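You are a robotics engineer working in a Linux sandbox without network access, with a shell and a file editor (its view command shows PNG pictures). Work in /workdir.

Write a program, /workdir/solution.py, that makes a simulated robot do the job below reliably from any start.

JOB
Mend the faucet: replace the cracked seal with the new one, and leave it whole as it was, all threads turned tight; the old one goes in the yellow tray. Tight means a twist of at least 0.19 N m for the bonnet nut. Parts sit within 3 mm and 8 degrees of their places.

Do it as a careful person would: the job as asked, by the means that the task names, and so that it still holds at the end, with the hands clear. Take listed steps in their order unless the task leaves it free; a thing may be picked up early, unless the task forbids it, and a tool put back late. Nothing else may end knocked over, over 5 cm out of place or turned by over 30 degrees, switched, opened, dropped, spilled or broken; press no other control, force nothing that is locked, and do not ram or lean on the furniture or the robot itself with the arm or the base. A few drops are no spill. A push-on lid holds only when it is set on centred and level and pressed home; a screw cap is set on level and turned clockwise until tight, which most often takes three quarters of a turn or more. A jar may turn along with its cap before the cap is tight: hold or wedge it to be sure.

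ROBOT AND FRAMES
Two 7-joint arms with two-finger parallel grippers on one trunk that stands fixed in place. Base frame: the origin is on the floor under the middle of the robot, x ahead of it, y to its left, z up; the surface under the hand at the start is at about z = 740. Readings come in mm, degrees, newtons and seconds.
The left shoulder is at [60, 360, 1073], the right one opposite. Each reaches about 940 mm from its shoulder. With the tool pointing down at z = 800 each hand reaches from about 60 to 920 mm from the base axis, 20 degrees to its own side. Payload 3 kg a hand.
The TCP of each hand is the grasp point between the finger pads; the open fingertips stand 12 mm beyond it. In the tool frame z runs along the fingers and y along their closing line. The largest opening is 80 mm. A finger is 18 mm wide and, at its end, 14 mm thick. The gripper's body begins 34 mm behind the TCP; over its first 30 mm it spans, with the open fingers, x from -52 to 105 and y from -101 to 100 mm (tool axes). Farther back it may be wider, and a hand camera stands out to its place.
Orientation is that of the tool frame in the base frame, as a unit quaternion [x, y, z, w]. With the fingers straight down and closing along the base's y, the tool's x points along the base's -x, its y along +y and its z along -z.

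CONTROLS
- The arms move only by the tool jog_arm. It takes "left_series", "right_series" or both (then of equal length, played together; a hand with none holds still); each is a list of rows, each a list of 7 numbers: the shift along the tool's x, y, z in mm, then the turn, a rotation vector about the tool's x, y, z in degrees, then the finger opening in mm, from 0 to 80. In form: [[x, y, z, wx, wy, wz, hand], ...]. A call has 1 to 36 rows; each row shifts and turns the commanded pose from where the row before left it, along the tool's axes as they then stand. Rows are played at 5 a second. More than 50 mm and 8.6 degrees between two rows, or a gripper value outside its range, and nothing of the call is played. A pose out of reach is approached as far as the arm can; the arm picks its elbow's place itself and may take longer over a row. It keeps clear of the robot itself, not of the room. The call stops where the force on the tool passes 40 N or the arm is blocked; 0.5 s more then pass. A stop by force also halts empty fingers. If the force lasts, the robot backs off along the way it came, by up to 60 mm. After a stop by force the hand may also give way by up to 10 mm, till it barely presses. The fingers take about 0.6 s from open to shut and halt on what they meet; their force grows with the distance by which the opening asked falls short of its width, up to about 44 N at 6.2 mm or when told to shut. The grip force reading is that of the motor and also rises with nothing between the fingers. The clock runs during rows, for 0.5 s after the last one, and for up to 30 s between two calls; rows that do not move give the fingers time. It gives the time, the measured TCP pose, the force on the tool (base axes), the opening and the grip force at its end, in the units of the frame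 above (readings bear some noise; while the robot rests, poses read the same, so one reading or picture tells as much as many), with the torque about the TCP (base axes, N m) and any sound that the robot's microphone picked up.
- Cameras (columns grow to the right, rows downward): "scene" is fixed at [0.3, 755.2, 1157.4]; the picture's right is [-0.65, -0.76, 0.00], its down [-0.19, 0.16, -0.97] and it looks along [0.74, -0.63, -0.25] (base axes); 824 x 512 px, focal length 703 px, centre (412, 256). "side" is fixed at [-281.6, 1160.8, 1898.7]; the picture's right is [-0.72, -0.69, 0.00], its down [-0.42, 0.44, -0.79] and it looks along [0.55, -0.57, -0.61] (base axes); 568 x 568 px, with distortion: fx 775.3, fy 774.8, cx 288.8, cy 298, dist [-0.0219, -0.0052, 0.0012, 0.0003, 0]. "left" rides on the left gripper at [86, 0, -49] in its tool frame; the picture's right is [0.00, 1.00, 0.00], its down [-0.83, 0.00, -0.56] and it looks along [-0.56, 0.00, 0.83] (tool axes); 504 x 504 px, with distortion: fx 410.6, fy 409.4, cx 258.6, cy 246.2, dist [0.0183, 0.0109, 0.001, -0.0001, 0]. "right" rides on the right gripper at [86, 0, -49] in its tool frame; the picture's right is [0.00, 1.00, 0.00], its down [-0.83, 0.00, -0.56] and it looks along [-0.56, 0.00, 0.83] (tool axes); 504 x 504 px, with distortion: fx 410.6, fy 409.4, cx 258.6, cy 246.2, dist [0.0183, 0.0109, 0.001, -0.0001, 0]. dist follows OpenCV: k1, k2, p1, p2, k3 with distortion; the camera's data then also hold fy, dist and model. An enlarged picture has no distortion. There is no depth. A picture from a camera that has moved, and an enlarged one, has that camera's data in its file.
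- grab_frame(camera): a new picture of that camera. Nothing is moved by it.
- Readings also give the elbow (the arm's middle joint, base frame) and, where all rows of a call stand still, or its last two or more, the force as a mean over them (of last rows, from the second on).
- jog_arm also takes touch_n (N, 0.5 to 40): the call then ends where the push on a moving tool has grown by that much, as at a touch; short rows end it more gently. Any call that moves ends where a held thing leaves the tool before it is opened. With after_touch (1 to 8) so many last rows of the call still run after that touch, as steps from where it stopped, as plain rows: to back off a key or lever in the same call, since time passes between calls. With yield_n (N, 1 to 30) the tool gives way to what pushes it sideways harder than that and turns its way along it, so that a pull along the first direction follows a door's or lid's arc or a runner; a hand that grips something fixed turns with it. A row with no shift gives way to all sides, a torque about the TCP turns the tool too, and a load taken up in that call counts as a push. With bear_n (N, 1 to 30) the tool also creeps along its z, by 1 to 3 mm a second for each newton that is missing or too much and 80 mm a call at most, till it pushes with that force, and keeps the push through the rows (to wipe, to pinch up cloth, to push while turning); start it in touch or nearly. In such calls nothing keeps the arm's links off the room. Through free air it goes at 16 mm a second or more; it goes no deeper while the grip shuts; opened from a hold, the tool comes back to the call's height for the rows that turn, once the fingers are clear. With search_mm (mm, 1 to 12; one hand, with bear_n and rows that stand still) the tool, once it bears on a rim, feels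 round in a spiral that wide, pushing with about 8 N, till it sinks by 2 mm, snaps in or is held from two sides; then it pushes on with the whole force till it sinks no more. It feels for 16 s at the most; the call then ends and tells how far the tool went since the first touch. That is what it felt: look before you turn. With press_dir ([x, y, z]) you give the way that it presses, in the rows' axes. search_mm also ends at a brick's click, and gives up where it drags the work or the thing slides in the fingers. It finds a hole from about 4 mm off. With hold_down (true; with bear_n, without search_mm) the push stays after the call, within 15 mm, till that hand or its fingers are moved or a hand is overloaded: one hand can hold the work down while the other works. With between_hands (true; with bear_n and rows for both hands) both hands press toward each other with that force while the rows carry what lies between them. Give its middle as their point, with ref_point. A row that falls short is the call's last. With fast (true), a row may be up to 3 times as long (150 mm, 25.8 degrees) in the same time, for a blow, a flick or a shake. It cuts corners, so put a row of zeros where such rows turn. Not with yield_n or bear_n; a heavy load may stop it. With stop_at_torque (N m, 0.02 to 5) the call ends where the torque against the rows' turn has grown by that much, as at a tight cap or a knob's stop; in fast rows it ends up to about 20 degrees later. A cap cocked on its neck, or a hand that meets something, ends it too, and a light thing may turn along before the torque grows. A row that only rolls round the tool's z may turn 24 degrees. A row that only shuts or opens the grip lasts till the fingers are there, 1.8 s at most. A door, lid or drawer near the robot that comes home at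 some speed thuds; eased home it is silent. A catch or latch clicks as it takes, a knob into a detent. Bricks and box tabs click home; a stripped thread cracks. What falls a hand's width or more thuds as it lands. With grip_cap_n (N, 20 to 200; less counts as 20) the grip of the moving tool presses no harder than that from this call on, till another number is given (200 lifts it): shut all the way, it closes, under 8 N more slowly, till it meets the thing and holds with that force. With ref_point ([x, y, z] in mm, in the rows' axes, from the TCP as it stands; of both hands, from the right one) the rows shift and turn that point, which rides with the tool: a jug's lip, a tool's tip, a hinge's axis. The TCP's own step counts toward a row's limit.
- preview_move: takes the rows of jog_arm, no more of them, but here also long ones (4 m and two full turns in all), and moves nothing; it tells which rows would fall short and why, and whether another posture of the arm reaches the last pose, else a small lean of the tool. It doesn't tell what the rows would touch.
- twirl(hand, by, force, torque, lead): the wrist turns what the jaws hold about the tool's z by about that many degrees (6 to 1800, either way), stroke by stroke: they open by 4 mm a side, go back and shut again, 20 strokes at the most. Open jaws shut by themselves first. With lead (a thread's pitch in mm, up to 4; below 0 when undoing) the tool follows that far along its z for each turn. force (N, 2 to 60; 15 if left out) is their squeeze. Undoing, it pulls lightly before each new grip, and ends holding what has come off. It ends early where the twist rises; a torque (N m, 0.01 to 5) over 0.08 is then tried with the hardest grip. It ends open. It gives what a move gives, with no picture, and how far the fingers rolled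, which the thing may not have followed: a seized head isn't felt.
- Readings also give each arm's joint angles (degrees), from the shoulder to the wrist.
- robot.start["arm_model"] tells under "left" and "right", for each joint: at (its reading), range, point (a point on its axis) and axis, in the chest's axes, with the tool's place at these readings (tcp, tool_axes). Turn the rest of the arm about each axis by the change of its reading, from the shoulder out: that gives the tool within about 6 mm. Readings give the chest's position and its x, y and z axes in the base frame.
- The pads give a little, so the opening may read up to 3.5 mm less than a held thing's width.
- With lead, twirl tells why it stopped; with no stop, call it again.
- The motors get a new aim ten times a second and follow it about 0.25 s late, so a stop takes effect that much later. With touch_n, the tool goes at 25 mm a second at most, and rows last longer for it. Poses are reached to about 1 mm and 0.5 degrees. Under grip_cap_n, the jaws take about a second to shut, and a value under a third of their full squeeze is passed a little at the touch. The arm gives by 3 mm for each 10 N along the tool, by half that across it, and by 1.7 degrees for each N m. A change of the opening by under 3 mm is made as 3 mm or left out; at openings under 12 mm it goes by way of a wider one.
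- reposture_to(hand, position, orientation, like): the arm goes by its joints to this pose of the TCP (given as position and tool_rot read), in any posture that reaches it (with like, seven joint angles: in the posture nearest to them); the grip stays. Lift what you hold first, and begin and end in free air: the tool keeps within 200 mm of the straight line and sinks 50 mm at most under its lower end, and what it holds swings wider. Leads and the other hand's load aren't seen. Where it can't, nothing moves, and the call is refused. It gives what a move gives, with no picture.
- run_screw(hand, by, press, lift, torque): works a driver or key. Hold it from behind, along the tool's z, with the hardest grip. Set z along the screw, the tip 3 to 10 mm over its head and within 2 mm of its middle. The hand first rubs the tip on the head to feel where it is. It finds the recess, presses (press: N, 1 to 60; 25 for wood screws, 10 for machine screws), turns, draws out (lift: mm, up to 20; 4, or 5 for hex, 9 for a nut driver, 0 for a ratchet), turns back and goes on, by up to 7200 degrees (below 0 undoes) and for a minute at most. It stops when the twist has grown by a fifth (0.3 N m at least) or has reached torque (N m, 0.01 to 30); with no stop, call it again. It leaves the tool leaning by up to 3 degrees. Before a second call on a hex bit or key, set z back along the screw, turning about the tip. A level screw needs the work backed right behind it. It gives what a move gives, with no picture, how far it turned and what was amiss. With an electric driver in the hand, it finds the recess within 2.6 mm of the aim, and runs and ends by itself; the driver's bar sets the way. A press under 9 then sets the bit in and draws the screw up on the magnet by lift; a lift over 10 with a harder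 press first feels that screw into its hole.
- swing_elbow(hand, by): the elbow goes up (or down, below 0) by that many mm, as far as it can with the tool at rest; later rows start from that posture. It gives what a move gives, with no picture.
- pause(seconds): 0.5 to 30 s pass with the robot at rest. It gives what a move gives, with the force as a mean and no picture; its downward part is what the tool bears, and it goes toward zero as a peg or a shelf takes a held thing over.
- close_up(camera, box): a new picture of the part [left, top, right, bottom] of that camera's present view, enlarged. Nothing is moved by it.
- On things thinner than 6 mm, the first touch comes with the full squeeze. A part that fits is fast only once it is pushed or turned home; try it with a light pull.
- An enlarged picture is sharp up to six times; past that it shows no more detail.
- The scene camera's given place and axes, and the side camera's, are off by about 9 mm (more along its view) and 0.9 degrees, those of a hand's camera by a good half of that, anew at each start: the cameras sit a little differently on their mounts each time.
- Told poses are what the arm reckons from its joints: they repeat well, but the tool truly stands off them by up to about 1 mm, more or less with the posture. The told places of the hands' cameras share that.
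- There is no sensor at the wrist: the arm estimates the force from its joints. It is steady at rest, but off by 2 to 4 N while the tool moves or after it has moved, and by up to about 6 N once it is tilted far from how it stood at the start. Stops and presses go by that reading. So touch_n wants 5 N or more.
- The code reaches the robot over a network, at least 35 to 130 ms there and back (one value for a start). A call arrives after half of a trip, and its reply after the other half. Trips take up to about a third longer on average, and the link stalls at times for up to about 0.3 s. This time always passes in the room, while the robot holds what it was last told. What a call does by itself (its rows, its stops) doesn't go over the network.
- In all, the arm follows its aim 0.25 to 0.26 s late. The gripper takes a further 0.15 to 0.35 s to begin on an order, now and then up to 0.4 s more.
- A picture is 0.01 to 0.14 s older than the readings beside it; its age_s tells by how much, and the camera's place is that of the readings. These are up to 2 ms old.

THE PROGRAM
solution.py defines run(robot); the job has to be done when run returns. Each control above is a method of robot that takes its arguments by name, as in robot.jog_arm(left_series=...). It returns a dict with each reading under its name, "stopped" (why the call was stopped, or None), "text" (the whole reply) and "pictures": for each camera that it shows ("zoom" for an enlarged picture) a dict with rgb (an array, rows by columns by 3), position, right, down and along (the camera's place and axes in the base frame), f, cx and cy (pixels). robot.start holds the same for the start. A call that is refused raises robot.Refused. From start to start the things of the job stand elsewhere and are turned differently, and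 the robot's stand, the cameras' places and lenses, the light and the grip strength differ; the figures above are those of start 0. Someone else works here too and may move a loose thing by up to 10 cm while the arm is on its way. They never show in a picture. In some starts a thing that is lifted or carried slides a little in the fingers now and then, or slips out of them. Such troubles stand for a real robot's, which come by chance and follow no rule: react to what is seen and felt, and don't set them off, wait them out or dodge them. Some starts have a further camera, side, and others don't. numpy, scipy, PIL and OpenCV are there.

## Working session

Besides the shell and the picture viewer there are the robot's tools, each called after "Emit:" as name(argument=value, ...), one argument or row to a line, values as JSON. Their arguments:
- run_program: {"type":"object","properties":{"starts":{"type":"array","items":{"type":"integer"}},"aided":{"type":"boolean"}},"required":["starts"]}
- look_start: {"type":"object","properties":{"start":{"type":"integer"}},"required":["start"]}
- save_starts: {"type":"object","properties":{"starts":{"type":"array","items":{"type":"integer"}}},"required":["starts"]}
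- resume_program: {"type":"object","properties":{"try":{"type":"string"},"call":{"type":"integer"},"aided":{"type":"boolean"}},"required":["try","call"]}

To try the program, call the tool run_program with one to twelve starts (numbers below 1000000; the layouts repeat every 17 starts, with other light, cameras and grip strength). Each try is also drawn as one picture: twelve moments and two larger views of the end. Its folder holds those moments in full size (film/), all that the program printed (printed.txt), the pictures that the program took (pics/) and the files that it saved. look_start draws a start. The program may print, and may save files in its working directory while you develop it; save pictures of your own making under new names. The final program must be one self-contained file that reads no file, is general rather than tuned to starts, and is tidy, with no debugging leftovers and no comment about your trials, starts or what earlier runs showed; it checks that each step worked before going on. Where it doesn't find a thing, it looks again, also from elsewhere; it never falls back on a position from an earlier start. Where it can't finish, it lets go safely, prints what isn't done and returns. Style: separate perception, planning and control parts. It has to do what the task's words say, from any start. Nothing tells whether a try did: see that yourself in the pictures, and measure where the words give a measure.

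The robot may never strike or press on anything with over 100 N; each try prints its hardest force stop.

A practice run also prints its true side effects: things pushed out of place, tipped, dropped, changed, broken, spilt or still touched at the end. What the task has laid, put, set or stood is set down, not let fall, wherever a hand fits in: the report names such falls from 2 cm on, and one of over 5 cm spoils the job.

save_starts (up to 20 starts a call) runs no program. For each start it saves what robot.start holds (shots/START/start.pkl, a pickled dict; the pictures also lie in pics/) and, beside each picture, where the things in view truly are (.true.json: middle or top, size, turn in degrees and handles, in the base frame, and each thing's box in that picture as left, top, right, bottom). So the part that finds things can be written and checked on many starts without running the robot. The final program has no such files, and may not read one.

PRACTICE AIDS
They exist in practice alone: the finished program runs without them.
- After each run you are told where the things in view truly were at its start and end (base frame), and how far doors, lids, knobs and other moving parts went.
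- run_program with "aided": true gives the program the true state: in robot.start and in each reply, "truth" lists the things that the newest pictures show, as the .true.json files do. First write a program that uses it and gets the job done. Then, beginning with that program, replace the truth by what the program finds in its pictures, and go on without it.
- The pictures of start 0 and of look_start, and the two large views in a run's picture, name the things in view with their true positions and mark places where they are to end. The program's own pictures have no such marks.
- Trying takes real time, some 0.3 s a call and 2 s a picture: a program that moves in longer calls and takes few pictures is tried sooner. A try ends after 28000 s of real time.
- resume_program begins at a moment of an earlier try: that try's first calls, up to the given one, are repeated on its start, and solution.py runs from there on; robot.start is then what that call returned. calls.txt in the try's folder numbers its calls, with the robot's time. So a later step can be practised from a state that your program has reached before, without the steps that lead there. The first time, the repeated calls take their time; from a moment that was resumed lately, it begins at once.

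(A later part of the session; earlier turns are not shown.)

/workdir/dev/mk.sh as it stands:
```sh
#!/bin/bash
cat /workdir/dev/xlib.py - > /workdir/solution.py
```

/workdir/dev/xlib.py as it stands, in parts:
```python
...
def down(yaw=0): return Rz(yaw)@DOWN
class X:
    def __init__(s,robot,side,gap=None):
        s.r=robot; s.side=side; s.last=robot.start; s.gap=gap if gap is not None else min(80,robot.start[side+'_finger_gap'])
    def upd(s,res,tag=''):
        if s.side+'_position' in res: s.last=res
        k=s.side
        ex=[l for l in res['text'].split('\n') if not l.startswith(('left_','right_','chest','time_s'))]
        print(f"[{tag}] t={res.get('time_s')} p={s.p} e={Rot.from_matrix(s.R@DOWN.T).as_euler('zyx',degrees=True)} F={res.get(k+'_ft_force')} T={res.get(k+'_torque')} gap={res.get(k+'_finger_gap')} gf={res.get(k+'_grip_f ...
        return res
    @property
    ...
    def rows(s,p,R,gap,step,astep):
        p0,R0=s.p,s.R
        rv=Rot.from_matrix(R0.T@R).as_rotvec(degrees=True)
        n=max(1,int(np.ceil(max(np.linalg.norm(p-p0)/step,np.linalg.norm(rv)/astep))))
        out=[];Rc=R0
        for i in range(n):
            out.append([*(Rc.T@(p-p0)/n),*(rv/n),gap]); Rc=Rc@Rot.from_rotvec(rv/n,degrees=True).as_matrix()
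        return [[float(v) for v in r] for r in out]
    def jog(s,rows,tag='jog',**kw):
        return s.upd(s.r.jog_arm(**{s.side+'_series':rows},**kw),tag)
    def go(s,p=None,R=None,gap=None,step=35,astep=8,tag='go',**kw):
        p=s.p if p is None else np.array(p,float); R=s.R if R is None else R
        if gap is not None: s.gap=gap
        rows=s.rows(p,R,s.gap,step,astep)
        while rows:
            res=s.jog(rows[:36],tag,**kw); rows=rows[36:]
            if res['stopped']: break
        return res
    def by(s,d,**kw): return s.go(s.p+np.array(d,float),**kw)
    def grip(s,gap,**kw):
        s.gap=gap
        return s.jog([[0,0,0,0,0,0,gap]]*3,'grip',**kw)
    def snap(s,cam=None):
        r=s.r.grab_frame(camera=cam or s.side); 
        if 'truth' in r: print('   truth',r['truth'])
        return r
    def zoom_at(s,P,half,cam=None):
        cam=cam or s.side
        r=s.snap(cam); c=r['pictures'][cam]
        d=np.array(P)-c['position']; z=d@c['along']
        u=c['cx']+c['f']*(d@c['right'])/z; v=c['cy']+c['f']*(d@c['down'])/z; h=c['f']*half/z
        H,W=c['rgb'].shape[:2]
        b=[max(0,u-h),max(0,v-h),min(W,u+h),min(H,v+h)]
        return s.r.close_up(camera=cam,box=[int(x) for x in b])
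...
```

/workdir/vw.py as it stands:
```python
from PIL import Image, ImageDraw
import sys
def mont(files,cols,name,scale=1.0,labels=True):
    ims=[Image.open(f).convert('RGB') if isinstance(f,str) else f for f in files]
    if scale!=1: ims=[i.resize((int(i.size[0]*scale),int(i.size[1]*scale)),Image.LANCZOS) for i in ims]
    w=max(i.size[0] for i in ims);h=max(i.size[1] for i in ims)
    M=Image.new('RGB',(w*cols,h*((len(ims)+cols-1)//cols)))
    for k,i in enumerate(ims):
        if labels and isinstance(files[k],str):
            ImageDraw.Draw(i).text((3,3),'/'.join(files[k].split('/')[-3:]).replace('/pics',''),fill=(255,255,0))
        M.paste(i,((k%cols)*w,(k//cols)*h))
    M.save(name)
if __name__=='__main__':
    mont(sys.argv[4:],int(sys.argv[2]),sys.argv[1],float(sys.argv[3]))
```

View /workdir/v/a.png

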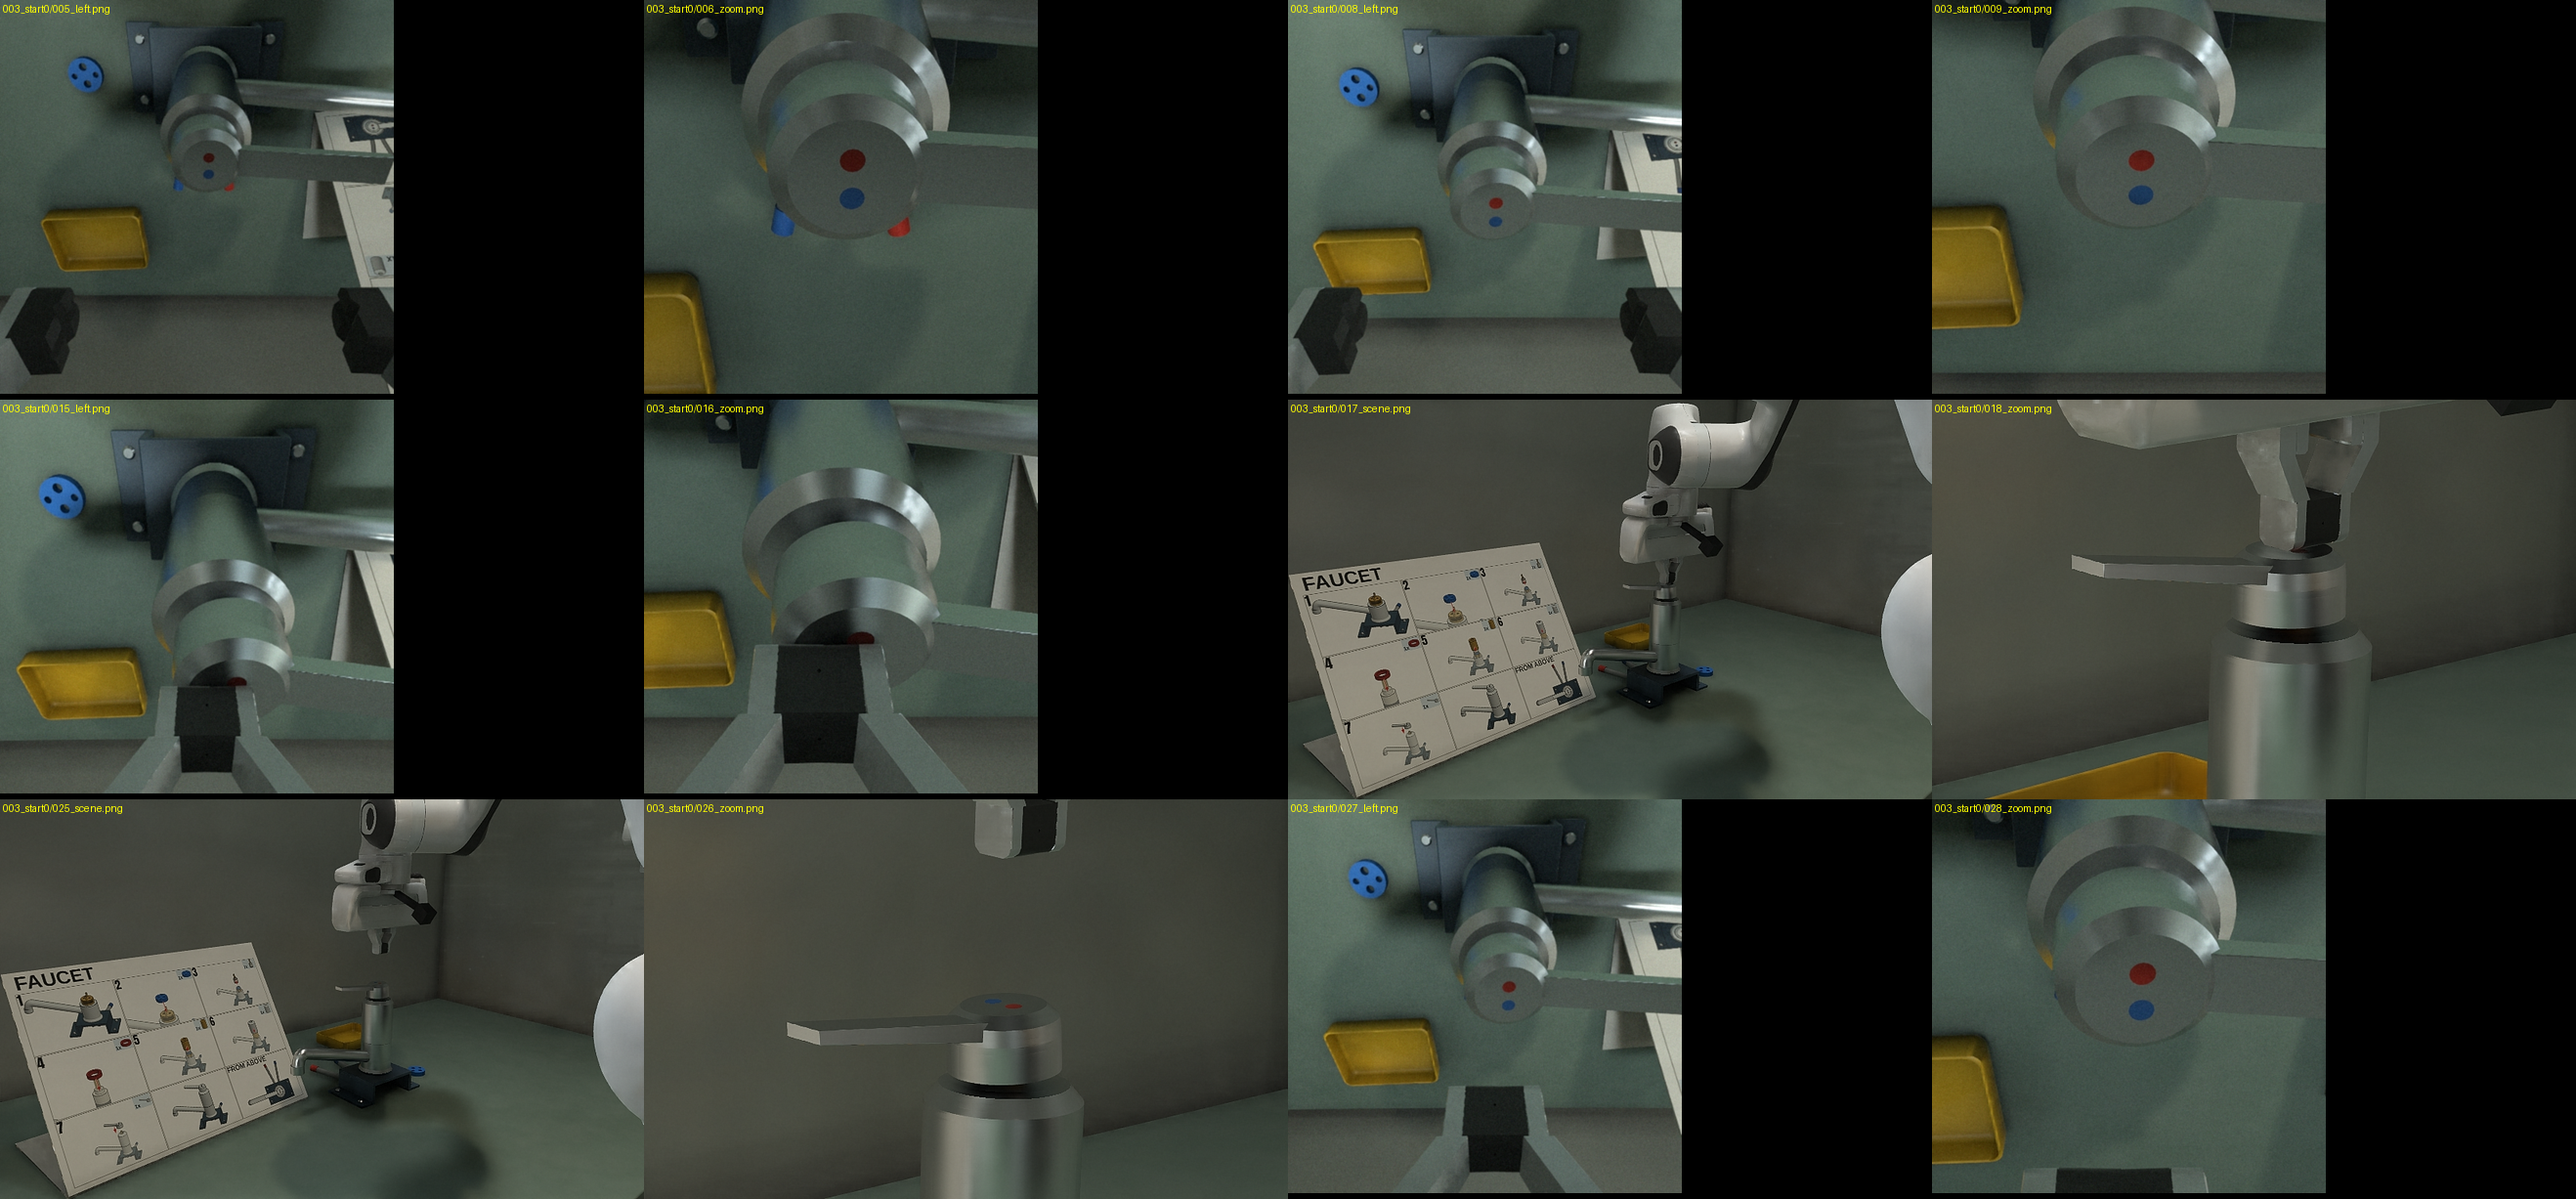

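```bash
cd /workdir; python3 - <<'EOF'
s=open('dev/xlib.py').read()
s=s.replace("""        s.r=robot; s.side=side; s.last=robot.start;""","""        s.r=robot; s.side=side; s.last=robot.start; s.cp=s.p; s.cR=s.R;""")
s=s.replace("p0,R0=s.p,s.R","p0,R0=s.cp,s.cR")
s=s.replace("""        return s.upd(s.r.jog_arm(**{s.side+'_series':rows},**kw),tag)""","""        res=s.r.jog_arm(**{s.side+'_series':rows},**kw)
        for r in rows:
            s.cp=s.cp+s.cR@np.array(r[:3]); s.cR=s.cR@Rot.from_rotvec(r[3:6],degrees=True).as_matrix()
        s.upd(res,tag)
        if res['stopped'] or 'bear_n' in kw or 'yield_n' in kw: s.sync()
        return res
    def sync(s): s.cp=s.p; s.cR=s.R
    def call(s,name,**kw):
        res=s.upd(getattr(s.r,name)(**kw),name); 
        if name!='pause': s.sync()
        return res""")
s=s.replace("p=s.p if p is None else np.array(p,float); R=s.R if R is None else R","p=s.cp if p is None else np.array(p,float); R=s.cR if R is None else R")
s=s.replace("s.go(s.p+np","s.go(s.cp+np")
s=s.replace("""print('   truth',r['truth'])""","""print('   truth',[(t['name'],t.get('centre'),t.get('size'),t['yaw'],t.get('tilt'),t.get('foot_top_z')) for t in r['truth'] if t['name'] not in ('scrap','faucet leaflet','yellow tray')])""")
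s=s.replace("""('left_','right_','chest','time_s')""","""('left_','right_','chest','time_s','left joints','right joints','stopped in')""")
s=s.replace(" pics={list(res.get('pictures',{}))}","")
s=s.replace("p={s.p} e=","p={s.p} d={s.p-s.cp} e=")
open('dev/xlib.py','w').write(s)
EOF
cat > dev/last.sh <<'EOF'
#!/bin/bash
# show printed + montage of last run
d=$(ls -d /workdir/runs/* | tail -1); echo $d
cut -c1-${W:-420} $d/printed.txt; tail -1 $d/calls.txt
python3 - "$d" "${1:-zoom}" "${2:-4}" <<'PY'
import sys,glob
sys.path.insert(0,'/workdir')
from vw import mont
from PIL import Image, ImageDraw
d,k,c=sys.argv[1:4]
fs=[f for f in sorted(glob.glob(d+'/pics/*.png')) if not f.split('/')[-1].startswith('000') and (k=='all' or k in f.split('/')[-1])]
ims=[]
for f in fs:
    i=Image.open(f).convert('RGB')
    if i.size[0]>504:
        w,h=i.size; i=i.crop(((w-504)//2,(h-504)//2,(w+504)//2,(h+504)//2))
    ImageDraw.Draw(i).text((3,3),f.split('/')[-1],fill=(255,255,0)); ims.append(i)
if ims: mont(ims,int(c),'/workdir/v/a.png',scale=0.8 if len(ims)>6 else 1)
print(len(ims),'pics')
PY
EOF
chmod +x dev/last.sh
dev/mk.sh <<'EOF'
def run(robot):
    L=X(robot,'left'); Rr=X(robot,'right')
    Rr.go([400,-400,1150],down(-20))
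    L.go([670,70,1040],down(-90))
    L.go([670,70,990],down(-90))
    L.zoom_at([670,70,945],45)
    L.go([670,70,936],down(-90),step=15)
    L.grip(0,grip_cap_n=30)
    L.zoom_at([670,70,930],45)
    for i in range(5):
        L.by([0,0,3],step=1.5)
    L.by([0,0,40],step=5)
    L.zoom_at([670,70,940],70,'scene')
    L.zoom_at([670,70,940],45)
EOF
```

```text
(no output)
```

Emit:
run_program(
  starts=[0],
  aided=true,
)

```text
start 0: the program ran to its end; ended at 19 s after 19 calls; force stops 0; side effects: mx lever is still touched; picture: runs/004_start0/film.png
truly, at the start (base frame, mm): new seal middle [674.0, -53.0, 744.0], turned -175.0 degrees; faucet handle middle [670.0, 107.0, 936.0], turned -90.0 degrees; trim sleeve middle [670.0, 70.0, 879.0], turned -90.0 degrees; scrap top [900.0, -78.0, 744.0], turned -87.0 degrees
truly, at the end (base frame, mm): new seal middle [674.0, -53.0, 744.0], turned -175.0 degrees; faucet cartridge middle [670.0, 70.0, 899.0], turned -90.0 degrees; faucet handle middle [670.0, 107.0, 991.0], turned -90.0 degrees; trim sleeve middle [670.0, 70.0, 879.0], turned -90.0 degrees; scrap top [900.0, -78.0, 744.0], turned -87.0 degrees; yellow tray middle [900.0, -78.0, 752.0], turned -87.0 degrees; faucet leaflet middle [786.0, 413.0, 873.0], turned -84.0 degrees
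-0.5, -0.6] T=[0.0, 0.14, -0.1] gap=80.1 gf=0.0 stop=None []
   truth [('new seal', [674.0, -53.0, 744.0], [34.0, 34.0, 9.0], -175.0, 0, [740.0, 749.0]), ('faucet handle', [670.0, 107.0, 936.0], [112.0, 40.0, 35.0], -90.0, 4, [914.0, 958.0]), ('trim sleeve', [670.0, 70.0, 879.0], [56.0, 56.0, 81.0], -90.0, 0, [838.0, 919.0])]
[go] t=7.8 p=[670.5  70.1 936.2] d=[0.5 0.1 0.2] e=[-89.84   0.     0.16] F=[0.4, -0.2, -0.6] T=[0.11, 0.11, -0.12] gap=80.1 gf=0.0 stop=None []
[grip] t=10.9 p=[670.4  70.  936.1] d=[0.4 0.  0.1] e=[-89.92   0.08   0.08] F=[0.2, -0.3, -1.0] T=[0.1, 0.11, -0.13] gap=39.5 gf=26.6 stop=None []
   truth [('new seal', [674.0, -53.0, 744.0], [34.0, 34.0, 9.0], -175.0, 0, [740.0, 749.0]), ('faucet handle', [670.0, 107.0, 936.0], [112.0, 40.0, 35.0], -90.0, 4, [915.0, 958.0]), ('trim sleeve', [670.0, 70.0, 879.0], [56.0, 56.0, 81.0], -90.0, 0, [838.0, 919.0])]
[go] t=12.1 p=[670.4  70.1 939. ] d=[0.4 0.1 0. ] e=[-89.84   0.     0.16] F=[0.2, 0.1, -3.2] T=[0.04, 0.04, -0.14] gap=39.5 gf=26.1 stop=None []
[go] t=13.3 p=[670.4  70.3 941.7] d=[ 0.4  0.3 -0.3] e=[-89.84   0.     0.16] F=[0.1, -0.2, -3.7] T=[0.04, 0.05, -0.13] gap=39.5 gf=26.6 stop=None []
[go] t=14.3 p=[670.3  70.3 944.9] d=[ 0.3  0.3 -0.1] e=[-89.84   0.     0.16] F=[1.0, 0.0, -3.3] T=[-0.07, 0.18, -0.13] gap=39.5 gf=26.5 stop=None []
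[go] t=15.3 p=[670.5  70.2 947.9] d=[ 0.5  0.2 -0.1] e=[-89.84   0.     0.16] F=[0.8, -0.1, -2.6] T=[0.0, 0.13, -0.16] gap=39.5 gf=26.5 stop=None []
[go] t=16.3 p=[670.5  70.2 950.9] d=[ 0.5  0.2 -0.1] e=[-89.84   0.     0.16] F=[0.8, -0.4, -1.8] T=[0.02, 0.14, -0.17] gap=39.5 gf=26.4 stop=None []
[go] t=18.5 p=[670.   70.4 990.8] d=[-0.   0.4 -0.2] e=[-89.84   0.     0.16] F=[0.1, -0.4, -2.5] T=[-0.01, 0.02, -0.05] gap=39.5 gf=26.4 stop=None []
   truth [('new seal', [674.0, -53.0, 744.0], [34.0, 34.0, 9.0], -175.0, 0, [740.0, 749.0]), ('faucet cartridge', [670.0, 70.0, 899.0], [35.0, 35.0, 69.0], -90.0, 0, [865.0, 934.0]), ('faucet handle', [670.0, 107.0, 991.0], [112.0, 40.0, 35.0], -90.0, 4, [969.0, 1012.0]), ('trim sleeve', [670.0, 70.0, 879.0], [56.0, 56.0, 81.0], -90.0, 0, [838.0, 919.0])]
   truth [('new seal', [674.0, -53.0, 744.0], [34.0, 34.0, 9.0], -175.0, 0, [740.0, 749.0]), ('faucet cartridge', [670.0, 70.0, 899.0], [35.0, 35.0, 69.0], -90.0, 0, [865.0, 934.0]), ('faucet handle', [670.0, 107.0, 991.0], [112.0, 40.0, 35.0], -90.0, 4, [969.0, 1012.0]), ('trim sleeve', [670.0, 70.0, 879.0], [56.0, 56.0, 81.0], -90.0, 0, [838.0, 919.0])]
```

```bash
cd /workdir; dev/last.sh zoom 4
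```

```text
/workdir/runs/004_start0
[go] t=2.2 p=[ 399.1 -399.8 1149.9] d=[-0.9  0.2 -0.1] e=[-19.81   0.09   0.13] F=[-0.3, -0.5, -0.4] T=[0.18, -0.14, -0.02] gap=80.1 gf=0.2 stop=None []
[go] t=5.2 p=[ 670.5   69.7 1040. ] d=[ 0.5 -0.3  0. ] e=[-89.84   0.     0.16] F=[0.5, -0.2, 0.0] T=[0.0, 0.22, -0.04] gap=80.1 gf=0.0 stop=None []
[go] t=6.2 p=[670.   70.3 990.1] d=[-0.   0.3  0.1] e=[-89.84   0.     0.16] F=[0.3, -0.5, -0.6] T=[0.0, 0.14, -0.1] gap=80.1 gf=0.0 stop=None []
   truth [('new seal', [674.0, -53.0, 744.0], [34.0, 34.0, 9.0], -175.0, 0, [740.0, 749.0]), ('faucet handle', [670.0, 107.0, 936.0], [112.0, 40.0, 35.0], -90.0, 4, [914.0, 958.0]), ('trim sleeve', [670.0, 70.0, 879.0], [56.0, 56.0, 81.0], -90.0, 0, [838.0, 919.0])]
[go] t=7.8 p=[670.5  70.1 936.2] d=[0.5 0.1 0.2] e=[-89.84   0.     0.16] F=[0.4, -0.2, -0.6] T=[0.11, 0.11, -0.12] gap=80.1 gf=0.0 stop=None []
[grip] t=10.9 p=[670.4  70.  936.1] d=[0.4 0.  0.1] e=[-89.92   0.08   0.08] F=[0.2, -0.3, -1.0] T=[0.1, 0.11, -0.13] gap=39.5 gf=26.6 stop=None []
   truth [('new seal', [674.0, -53.0, 744.0], [34.0, 34.0, 9.0], -175.0, 0, [740.0, 749.0]), ('faucet handle', [670.0, 107.0, 936.0], [112.0, 40.0, 35.0], -90.0, 4, [915.0, 958.0]), ('trim sleeve', [670.0, 70.0, 879.0], [56.0, 56.0, 81.0], -90.0, 0, [838.0, 919.0])]
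[go] t=12.1 p=[670.4  70.1 939. ] d=[0.4 0.1 0. ] e=[-89.84   0.     0.16] F=[0.2, 0.1, -3.2] T=[0.04, 0.04, -0.14] gap=39.5 gf=26.1 stop=None []
[go] t=13.3 p=[670.4  70.3 941.7] d=[ 0.4  0.3 -0.3] e=[-89.84   0.     0.16] F=[0.1, -0.2, -3.7] T=[0.04, 0.05, -0.13] gap=39.5 gf=26.6 stop=None []
[go] t=14.3 p=[670.3  70.3 944.9] d=[ 0.3  0.3 -0.1] e=[-89.84   0.     0.16] F=[1.0, 0.0, -3.3] T=[-0.07, 0.18, -0.13] gap=39.5 gf=26.5 stop=None []
[go] t=15.3 p=[670.5  70.2 947.9] d=[ 0.5  0.2 -0.1] e=[-89.84   0.     0.16] F=[0.8, -0.1, -2.6] T=[0.0, 0.13, -0.16] gap=39.5 gf=26.5 stop=None []
[go] t=16.3 p=[670.5  70.2 950.9] d=[ 0.5  0.2 -0.1] e=[-89.84   0.     0.16] F=[0.8, -0.4, -1.8] T=[0.02, 0.14, -0.17] gap=39.5 gf=26.4 stop=None []
[go] t=18.5 p=[670.   70.4 990.8] d=[-0.   0.4 -0.2] e=[-89.84   0.     0.16] F=[0.1, -0.4, -2.5] T=[-0.01, 0.02, -0.05] gap=39.5 gf=26.4 stop=None []
   truth [('new seal', [674.0, -53.0, 744.0], [34.0, 34.0, 9.0], -175.0, 0, [740.0, 749.0]), ('faucet cartridge', [670.0, 70.0, 899.0], [35.0, 35.0, 69.0], -90.0, 0, [865.0, 934.0]), ('faucet handle', [670.0, 107.0, 991.0], [112.0, 40.0, 35.0], -90.0, 4, [969.0, 1012.0]), ('trim sleeve', [670.0, 70.0, 879.0], [56.0, 56.0, 81.0], -90.0, 0, [838.0, 919.0])]
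   truth [('new seal', [674.0, -53.0, 744.0], [34.0, 34.0, 9.0], -175.0, 0, [740.0, 749.0]), ('faucet cartridge', [670.0, 70.0, 899.0], [35.0, 35.0, 69.0], -90.0, 0, [865.0, 934.0]), ('faucet handle', [670.0, 107.0, 991.0], [112.0, 40.0, 35.0], -90.0, 4, [969.0, 1012.0]), ('trim sleeve', [670.0, 70.0, 879.0], [56.0, 56.0, 81.0], -90.0, 0, [838.0, 919.0])]
19 18.9 s close_up
4 pics
```

View /workdir/v/a.png

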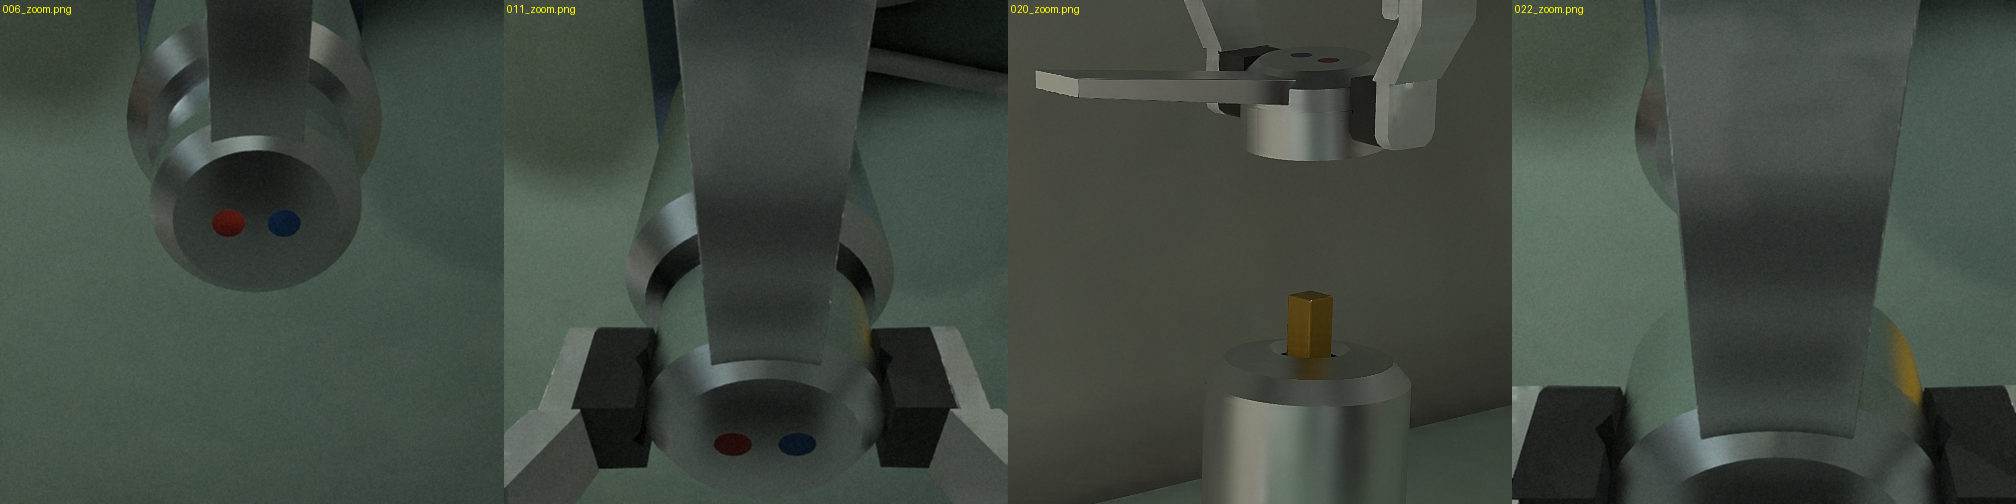

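```bash
cd /workdir; dev/mk.sh <<'EOF'
def run(robot):
    L=X(robot,'left',0)
    L.go([450,-50,991],down(-90))
    L.go([450,-50,770],down(-90))
    L.go([450,-50,745],down(-90),step=2,touch_n=6)
    L.grip(60)
    L.zoom_at([450,-30,750],70)
    L.by([0,0,60])
    L.zoom_at([450,-30,750],70)
    L.zoom_at([450,-30,750],70,'side')
    L.go([450,-50,991],gap=80)
    L.go([670,70,970],down(-90))
    L.zoom_at([670,70,920],40)
    L.go([670,70,905],down(-90),step=15)
    L.grip(0,grip_cap_n=30)
    L.zoom_at([670,70,915],45)
    for i in range(3):
        L.by([0,0,2],step=1,touch_n=10)
    L.zoom_at([670,70,880],70,'scene')
EOF
```

```text
(no output)
```

Emit:
resume_program(
  try="004_start0",
  call=15,
  aided=true,
)

```text
start 0: the program ran to its end; ended at 40 s after 24 calls; force stops 0; side effects: mx dome is still touched; picture: runs/005_start0/film.png
truly, at the start (base frame, mm): new seal middle [674.0, -53.0, 744.0], turned -175.0 degrees; faucet handle middle [670.0, 107.0, 936.0], turned -90.0 degrees; trim sleeve middle [670.0, 70.0, 879.0], turned -90.0 degrees; scrap top [900.0, -78.0, 744.0], turned -87.0 degrees
truly, at the end (base frame, mm): new seal middle [674.0, -53.0, 744.0], turned -175.0 degrees; faucet cartridge middle [670.0, 70.0, 899.0], turned -90.0 degrees; faucet handle middle [451.0, -15.0, 757.0], turned -90.0 degrees; bonnet nut middle [670.0, 70.0, 876.0], turned -90.0 degrees; trim sleeve middle [670.0, 70.0, 885.0], turned -90.0 degrees; scrap top [900.0, -78.0, 744.0], turned -87.0 degrees; yellow tray middle [900.0, -78.0, 752.0], turned -87.0 degrees; faucet leaflet middle [786.0, 413.0, 873.0], turned -84.0 degrees
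0.9  0.3] e=[-90.16   0.    -0.16] F=[0.9, -0.5, -1.6] T=[0.09, 0.11, -0.07] gap=80.1 gf=0.0 stop=None []
[go] t=32.5 p=[670.2  70.9 970.3] d=[0.2 0.9 0.3] e=[-89.92   0.     0.16] F=[-0.8, -1.1, -1.8] T=[0.15, -0.02, -0.07] gap=80.1 gf=0.1 stop=None []
   truth [('new seal', [674.0, -53.0, 744.0], [34.0, 34.0, 9.0], -175.0, 0, [740.0, 749.0]), ('faucet cartridge', [670.0, 70.0, 899.0], [35.0, 35.0, 69.0], -90.0, 0, [865.0, 934.0]), ('pressure ring', [670.0, 70.0, 900.0], [35.0, 35.0, 9.0], -90.0, 0, [896.0, 905.0]), ('faucet handle', [451.0, -15.0, 757.0], [112.0, 40.0, 35.0], -90.0, 0, [740.0, 775.0]), ('bonnet nut', [670.0, 70.0, 876.0], [48.0, 48.0, 65.0], -90.0, 0, [844.0, 909.0]), ('trim sleeve', [670.0, 70.0, 879.0], [56.0, 56.0, 81.0], -90.0, 0, [838.0, 919.0])]
[go] t=34.3 p=[669.8  70.6 905.1] d=[-0.2  0.6  0.1] e=[-89.92  -0.08   0.24] F=[0.3, -0.7, 0.2] T=[0.01, 0.16, 0.08] gap=80.1 gf=0.1 stop=None []
[grip] t=37.0 p=[669.9  70.5 905.1] d=[-0.1  0.5  0.1] e=[-89.92  -0.08   0.24] F=[0.4, -0.6, 0.0] T=[0.01, 0.15, 0.11] gap=55.6 gf=26.8 stop=None []
   truth [('new seal', [674.0, -53.0, 744.0], [34.0, 34.0, 9.0], -175.0, 0, [740.0, 749.0]), ('faucet cartridge', [670.0, 70.0, 899.0], [35.0, 35.0, 69.0], -90.0, 0, [865.0, 934.0]), ('pressure ring', [670.0, 70.0, 900.0], [35.0, 35.0, 9.0], -90.0, 0, [896.0, 905.0]), ('faucet handle', [451.0, -15.0, 757.0], [112.0, 40.0, 35.0], -90.0, 0, [740.0, 775.0]), ('bonnet nut', [670.0, 70.0, 876.0], [48.0, 48.0, 65.0], -90.0, 0, [844.0, 909.0]), ('trim sleeve', [670.0, 70.0, 879.0], [56.0, 56.0, 81.0], -90.0, 0, [838.0, 919.0])]
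[go] t=38.2 p=[669.9  70.5 905.1] d=[-0.1  0.5 -1.9] e=[-89.92  -0.08   0.24] F=[1.0, -1.1, -4.8] T=[0.02, 0.13, 0.1] gap=55.6 gf=26.5 stop=None []
[go] t=39.2 p=[669.9  70.5 905.1] d=[-0.1  0.5 -3.9] e=[-89.92  -0.08   0.08] F=[1.0, -1.4, -10.4] T=[0.0, 0.11, 0.11] gap=55.6 gf=26.3 stop=None []
[go] t=40.2 p=[670.3  70.6 911.4] d=[0.3 0.6 0.4] e=[-89.92  -0.08   0.08] F=[0.8, -1.6, -1.0] T=[0.16, 0.1, 0.04] gap=55.6 gf=26.3 stop=None ['heard: pop']
   truth [('new seal', [674.0, -53.0, 744.0], [34.0, 34.0, 9.0], -175.0, 0, [740.0, 749.0]), ('faucet cartridge', [670.0, 70.0, 899.0], [35.0, 35.0, 69.0], -90.0, 0, [865.0, 934.0]), ('faucet handle', [451.0, -15.0, 757.0], [112.0, 40.0, 35.0], -90.0, 0, [740.0, 775.0]), ('bonnet nut', [670.0, 70.0, 876.0], [48.0, 48.0, 65.0], -90.0, 0, [844.0, 909.0]), ('trim sleeve', [670.0, 70.0, 885.0], [56.0, 56.0, 81.0], -90.0, 0, [845.0, 926.0])]
```

```bash
cd /workdir; dev/last.sh zoom 3 | tail -3
```

```text
   truth [('new seal', [674.0, -53.0, 744.0], [34.0, 34.0, 9.0], -175.0, 0, [740.0, 749.0]), ('faucet cartridge', [670.0, 70.0, 899.0], [35.0, 35.0, 69.0], -90.0, 0, [865.0, 934.0]), ('faucet handle', [451.0, -15.0, 757.0], [112.0, 40.0, 35.0], -90.0, 0, [740.0, 775.0]), ('bonnet nut', [670.0, 70.0, 876.0], [48.0, 48.0, 65.0], -90.0, 0, [844.0, 909.0]), ('trim sleeve', [670.0, 70.0, 885.0], [56.0, 56.0, 81.0], -90.0,
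39 40.4 s close_up
6 pics
```

View /workdir/v/a.png

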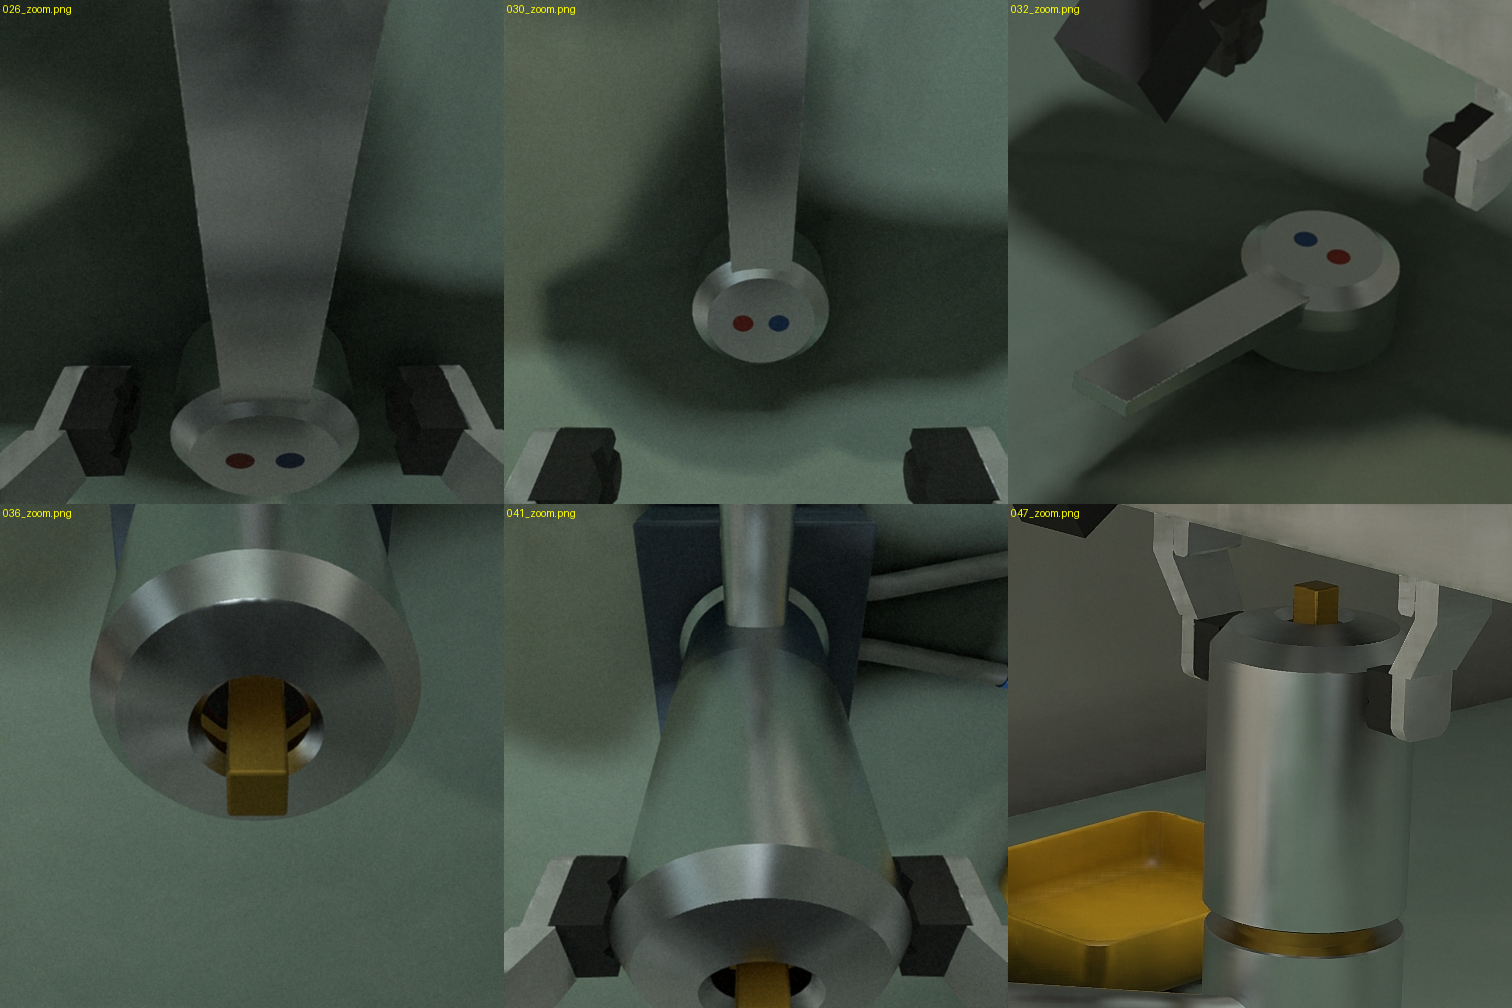

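```bash
cd /workdir; python3 - <<'EOF'
s=open('dev/xlib.py').read()
s=s.replace("""        if 'truth' in r: print('   truth',[(t['name'],t.get('centre'),t.get('size'),t['yaw'],t.get('tilt'),t.get('foot_top_z')) for t in r['truth'] if t['name'] not in ('scrap','faucet leaflet','yellow tray')])""",
"""        for t in r.get('truth',[]):
            if SEEN.get(t['name'])!=t and t['name'] not in ('scrap','faucet leaflet','yellow tray'):
                print('   truth',t['name'],t.get('centre'),t.get('size'),t['yaw'],t.get('tilt'),t.get('foot_top_z'))
            SEEN[t['name']]=t""")
s=s.replace("class X:","SEEN={}\nclass X:")
s+="""
def pad():
    print(' '*2500)
"""
open('dev/xlib.py','w').write(s)
EOF
dev/mk.sh <<'EOF'
def run(robot):
    L=X(robot,'left',0)
    L.go([670,70,1015],down(-90),step=15)
    L.go([450,150,1015],down(-90))
    L.go([450,150,820],down(-90))
    L.go([450,150,800],down(-90),step=2,touch_n=6)
    L.grip(80)
    L.go([450,150,870])
    L.zoom_at([450,150,800],60)
    L.go([450,150,991],gap=80)
    L.go([670,70,970],down(-90))
    L.zoom_at([670,70,910],40)
    L.zoom_at([670,70,880],70,'scene')
    L.go([670,70,903],down(-90),step=15)
    L.grip(0,grip_cap_n=200)
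    L.zoom_at([670,70,905],45)
    for i in range(4):
        L.jog([[0,0,0,0,0,-3,0]]*2)
    L.zoom_at([670,70,880],70,'scene')
    for i in range(4):
        L.jog([[0,0,0,0,0,-8,0]]*4)
        L.snap('scene')
    L.zoom_at([670,70,880],70,'scene')
    pad()
EOF
```

```text
(no output)
```

Emit:
resume_program(
  try="005_start0",
  call=37,
  aided=true,
)

```text
start 0: the program ran to its end; ended at 73 s after 34 calls; force stops 1, the hardest at 46 N; side effects: mx dome is still touched; picture: runs/006_start0/film.png
truly, at the start (base frame, mm): new seal middle [674.0, -53.0, 744.0], turned -175.0 degrees; faucet handle middle [670.0, 107.0, 936.0], turned -90.0 degrees; trim sleeve middle [670.0, 70.0, 879.0], turned -90.0 degrees; scrap top [900.0, -78.0, 744.0], turned -87.0 degrees
truly, at the end (base frame, mm): new seal middle [674.0, -53.0, 744.0], turned -175.0 degrees; faucet cartridge middle [670.0, 70.0, 899.0], turned -90.0 degrees; faucet handle middle [601.0, -40.0, 755.0], turned 16.0 degrees; bonnet nut middle [670.0, 70.0, 876.0], turned -90.0 degrees; trim sleeve middle [670.0, 70.0, 879.0], turned -40.0 degrees; scrap top [900.0, -78.0, 744.0], turned -87.0 degrees; yellow tray middle [900.0, -78.0, 752.0], turned -87.0 degrees; faucet leaflet middle [786.0, 413.0, 873.0], turned -84.0 degrees
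```

```bash
cd /workdir; dev/last.sh zoom 3
```

```text
/workdir/runs/006_start0
[go] t=44.0 p=[ 670.4   70.2 1014.6] d=[ 0.4  0.2 -0.4] e=[-90.     0.    -0.16] F=[0.9, 0.7, -2.2] T=[-0.05, 0.18, 0.03] gap=0.0 gf=4.3 stop=None ['stops so far: 1, the hardest at 46 N']
[go] t=46.8 p=[ 451.1  150.4 1014.7] d=[ 1.1  0.4 -0.3] e=[-90.     0.08  -0.24] F=[0.4, -0.4, -0.6] T=[0.09, 0.11, -0.05] gap=0.0 gf=4.3 stop=None ['stops so far: 1, the hardest at 46 N']
[go] t=49.3 p=[451.3 149.5 819.6] d=[ 1.3 -0.5 -0.4] e=[-90.     0.    -0.16] F=[1.2, -0.1, 0.3] T=[0.04, 0.16, -0.05] gap=0.0 gf=4.0 stop=None ['stops so far: 1, the hardest at 46 N']
[go] t=51.9 p=[450.9 150.  799.9] d=[ 0.9 -0.  -0.1] e=[-90.     0.    -0.16] F=[0.7, -0.3, 1.1] T=[0.02, 0.14, 0.09] gap=0.0 gf=4.5 stop=None ['stops so far: 1, the hardest at 46 N']
[grip] t=53.7 p=[450.8 150.  799.9] d=[ 0.8 -0.  -0.1] e=[-90.     0.    -0.16] F=[0.8, -0.3, 1.1] T=[0.01, 0.15, 0.09] gap=79.8 gf=0.1 stop=None ['stops so far: 1, the hardest at 46 N']
[go] t=54.9 p=[451.2 150.3 869.8] d=[ 1.2  0.3 -0.2] e=[-90.     0.    -0.16] F=[-0.9, -1.0, -0.3] T=[0.14, 0.0, 0.02] gap=79.8 gf=0.2 stop=None ['stops so far: 1, the hardest at 46 N']
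   truth new seal [674.0, -53.0, 744.0] [34.0, 34.0, 9.0] -175.0 0 [740.0, 749.0]
   truth faucet cartridge [670.0, 70.0, 899.0] [35.0, 35.0, 69.0] -90.0 0 [865.0, 934.0]
   truth faucet handle [601.0, -40.0, 755.0] [112.0, 40.0, 35.0] 16.0 90 [728.0, 783.0]
   truth trim sleeve [670.0, 70.0, 879.0] [56.0, 56.0, 81.0] -90.0 0 [838.0, 919.0]
[go] t=56.5 p=[450.8 150.1 991.2] d=[0.8 0.1 0.2] e=[-90.     0.08  -0.24] F=[-0.2, -0.8, -1.7] T=[0.07, 0.07, -0.1] gap=79.8 gf=0.1 stop=None ['stops so far: 1, the hardest at 46 N']
[go] t=58.5 p=[670.5  70.1 969.9] d=[ 0.5  0.1 -0.1] e=[-90.     0.24  -0.08] F=[0.1, -0.2, -0.3] T=[-0.01, 0.01, -0.08] gap=79.8 gf=0.1 stop=None ['stops so far: 1, the hardest at 46 N']
   truth pressure ring [670.0, 70.0, 900.0] [35.0, 35.0, 9.0] -90.0 0 [896.0, 905.0]
   truth bonnet nut [670.0, 70.0, 876.0] [48.0, 48.0, 65.0] -90.0 0 [844.0, 909.0]
[go] t=60.5 p=[670.2  70.4 902.5] d=[ 0.2  0.4 -0.5] e=[-90.     0.16  -0.16] F=[0.6, -0.4, 1.1] T=[0.15, 0.03, 0.05] gap=79.8 gf=0.1 stop=None ['stops so far: 1, the hardest at 46 N']
[grip] t=62.6 p=[670.   70.4 902.8] d=[-0.   0.4 -0.2] e=[-90.     0.16  -0.16] F=[-2.6, 1.4, 1.6] T=[0.1, 0.01, 0.03] gap=55.9 gf=43.9 stop=None ['stops so far: 1, the hardest at 46 N']
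[jog] t=63.9 p=[670.   70.3 902.8] d=[-0.   0.3 -0.2] e=[-85.87   0.07  -0.25] F=[-3.6, 1.8, 1.2] T=[0.01, 0.09, -0.68] gap=55.9 gf=44.2 stop=None ['stops so far: 1, the hardest at 46 N']
[jog] t=64.8 p=[670.1  69.9 902.8] d=[ 0.1 -0.1 -0.2] e=[-79.7    0.06  -0.25] F=[0.0, 0.3, 0.7] T=[0.03, 0.08, -0.76] gap=55.9 gf=43.8 stop=None ['stops so far: 1, the hardest at 46 N']
[jog] t=65.8 p=[670.1  70.1 902.8] d=[ 0.1  0.1 -0.2] e=[-73.58   0.05  -0.25] F=[-1.3, -0.3, 0.3] T=[-0.01, 0.0, -0.69] gap=55.6 gf=44.0 stop=None ['stops so far: 1, the hardest at 46 N']
[jog] t=66.8 p=[670.4  69.5 902.7] d=[ 0.4 -0.5 -0.3] e=[-67.32  -0.06  -0.32] F=[1.5, -1.5, 0.4] T=[0.09, 0.09, -0.6] gap=55.6 gf=43.8 stop=None ['stops so far: 1, the hardest at 46 N']
   truth trim sleeve [670.0, 70.0, 879.0] [56.0, 56.0, 81.0] -71.0 0 [838.0, 919.0]
[jog] t=68.4 p=[670.7  70.3 902.9] d=[ 0.7  0.3 -0.1] e=[-35.75   0.04  -0.11] F=[0.3, -0.7, -0.9] T=[0.06, 0.11, -0.94] gap=55.6 gf=43.8 stop=None ['stops so far: 1, the hardest at 46 N']
   truth trim sleeve [670.0, 70.0, 879.0] [56.0, 56.0, 81.0] -63.0 0 [838.0, 919.0]
[jog] t=69.9 p=[670.6  70.8 903. ] d=[0.6 0.8 0. ] e=[-4.13 -0.11 -0.12] F=[0.0, 2.5, 0.8] T=[0.13, 0.11, -1.1] gap=55.1 gf=40.8 stop=None ['stops so far: 1, the hardest at 46 N']
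   truth trim sleeve [670.0, 70.0, 879.0] [56.0, 56.0, 81.0] -54.0 0 [838.0, 919.0]
[jog] t=71.4 p=[673.1  72.2 903.2] d=[3.1 2.2 0.2] e=[28.96 -0.08  0.14] F=[5.8, 3.3, 0.7] T=[0.13, 0.23, -0.47] gap=54.1 gf=35.9 stop=None ['stops so far: 1, the hardest at 46 N']
   truth trim sleeve [670.0, 70.0, 879.0] [56.0, 56.0, 81.0] -47.0 0 [838.0, 919.0]
[jog] t=72.9 p=[671.4  73.3 903.4] d=[1.4 3.3 0.4] e=[61.69  0.14 -0.22] F=[-0.3, 6.9, 0.3] T=[-0.02, -0.03, -0.36] gap=54.6 gf=38.1 stop=None ['stops so far: 1, the hardest at 46 N']
   truth trim sleeve [670.0, 70.0, 879.0] [56.0, 56.0, 81.0] -40.0 0 [838.0, 919.0]
                                                                                                                                                                                                                                                                                                                                                                                                                                    
71 73.3 s close_up
6 pics
```

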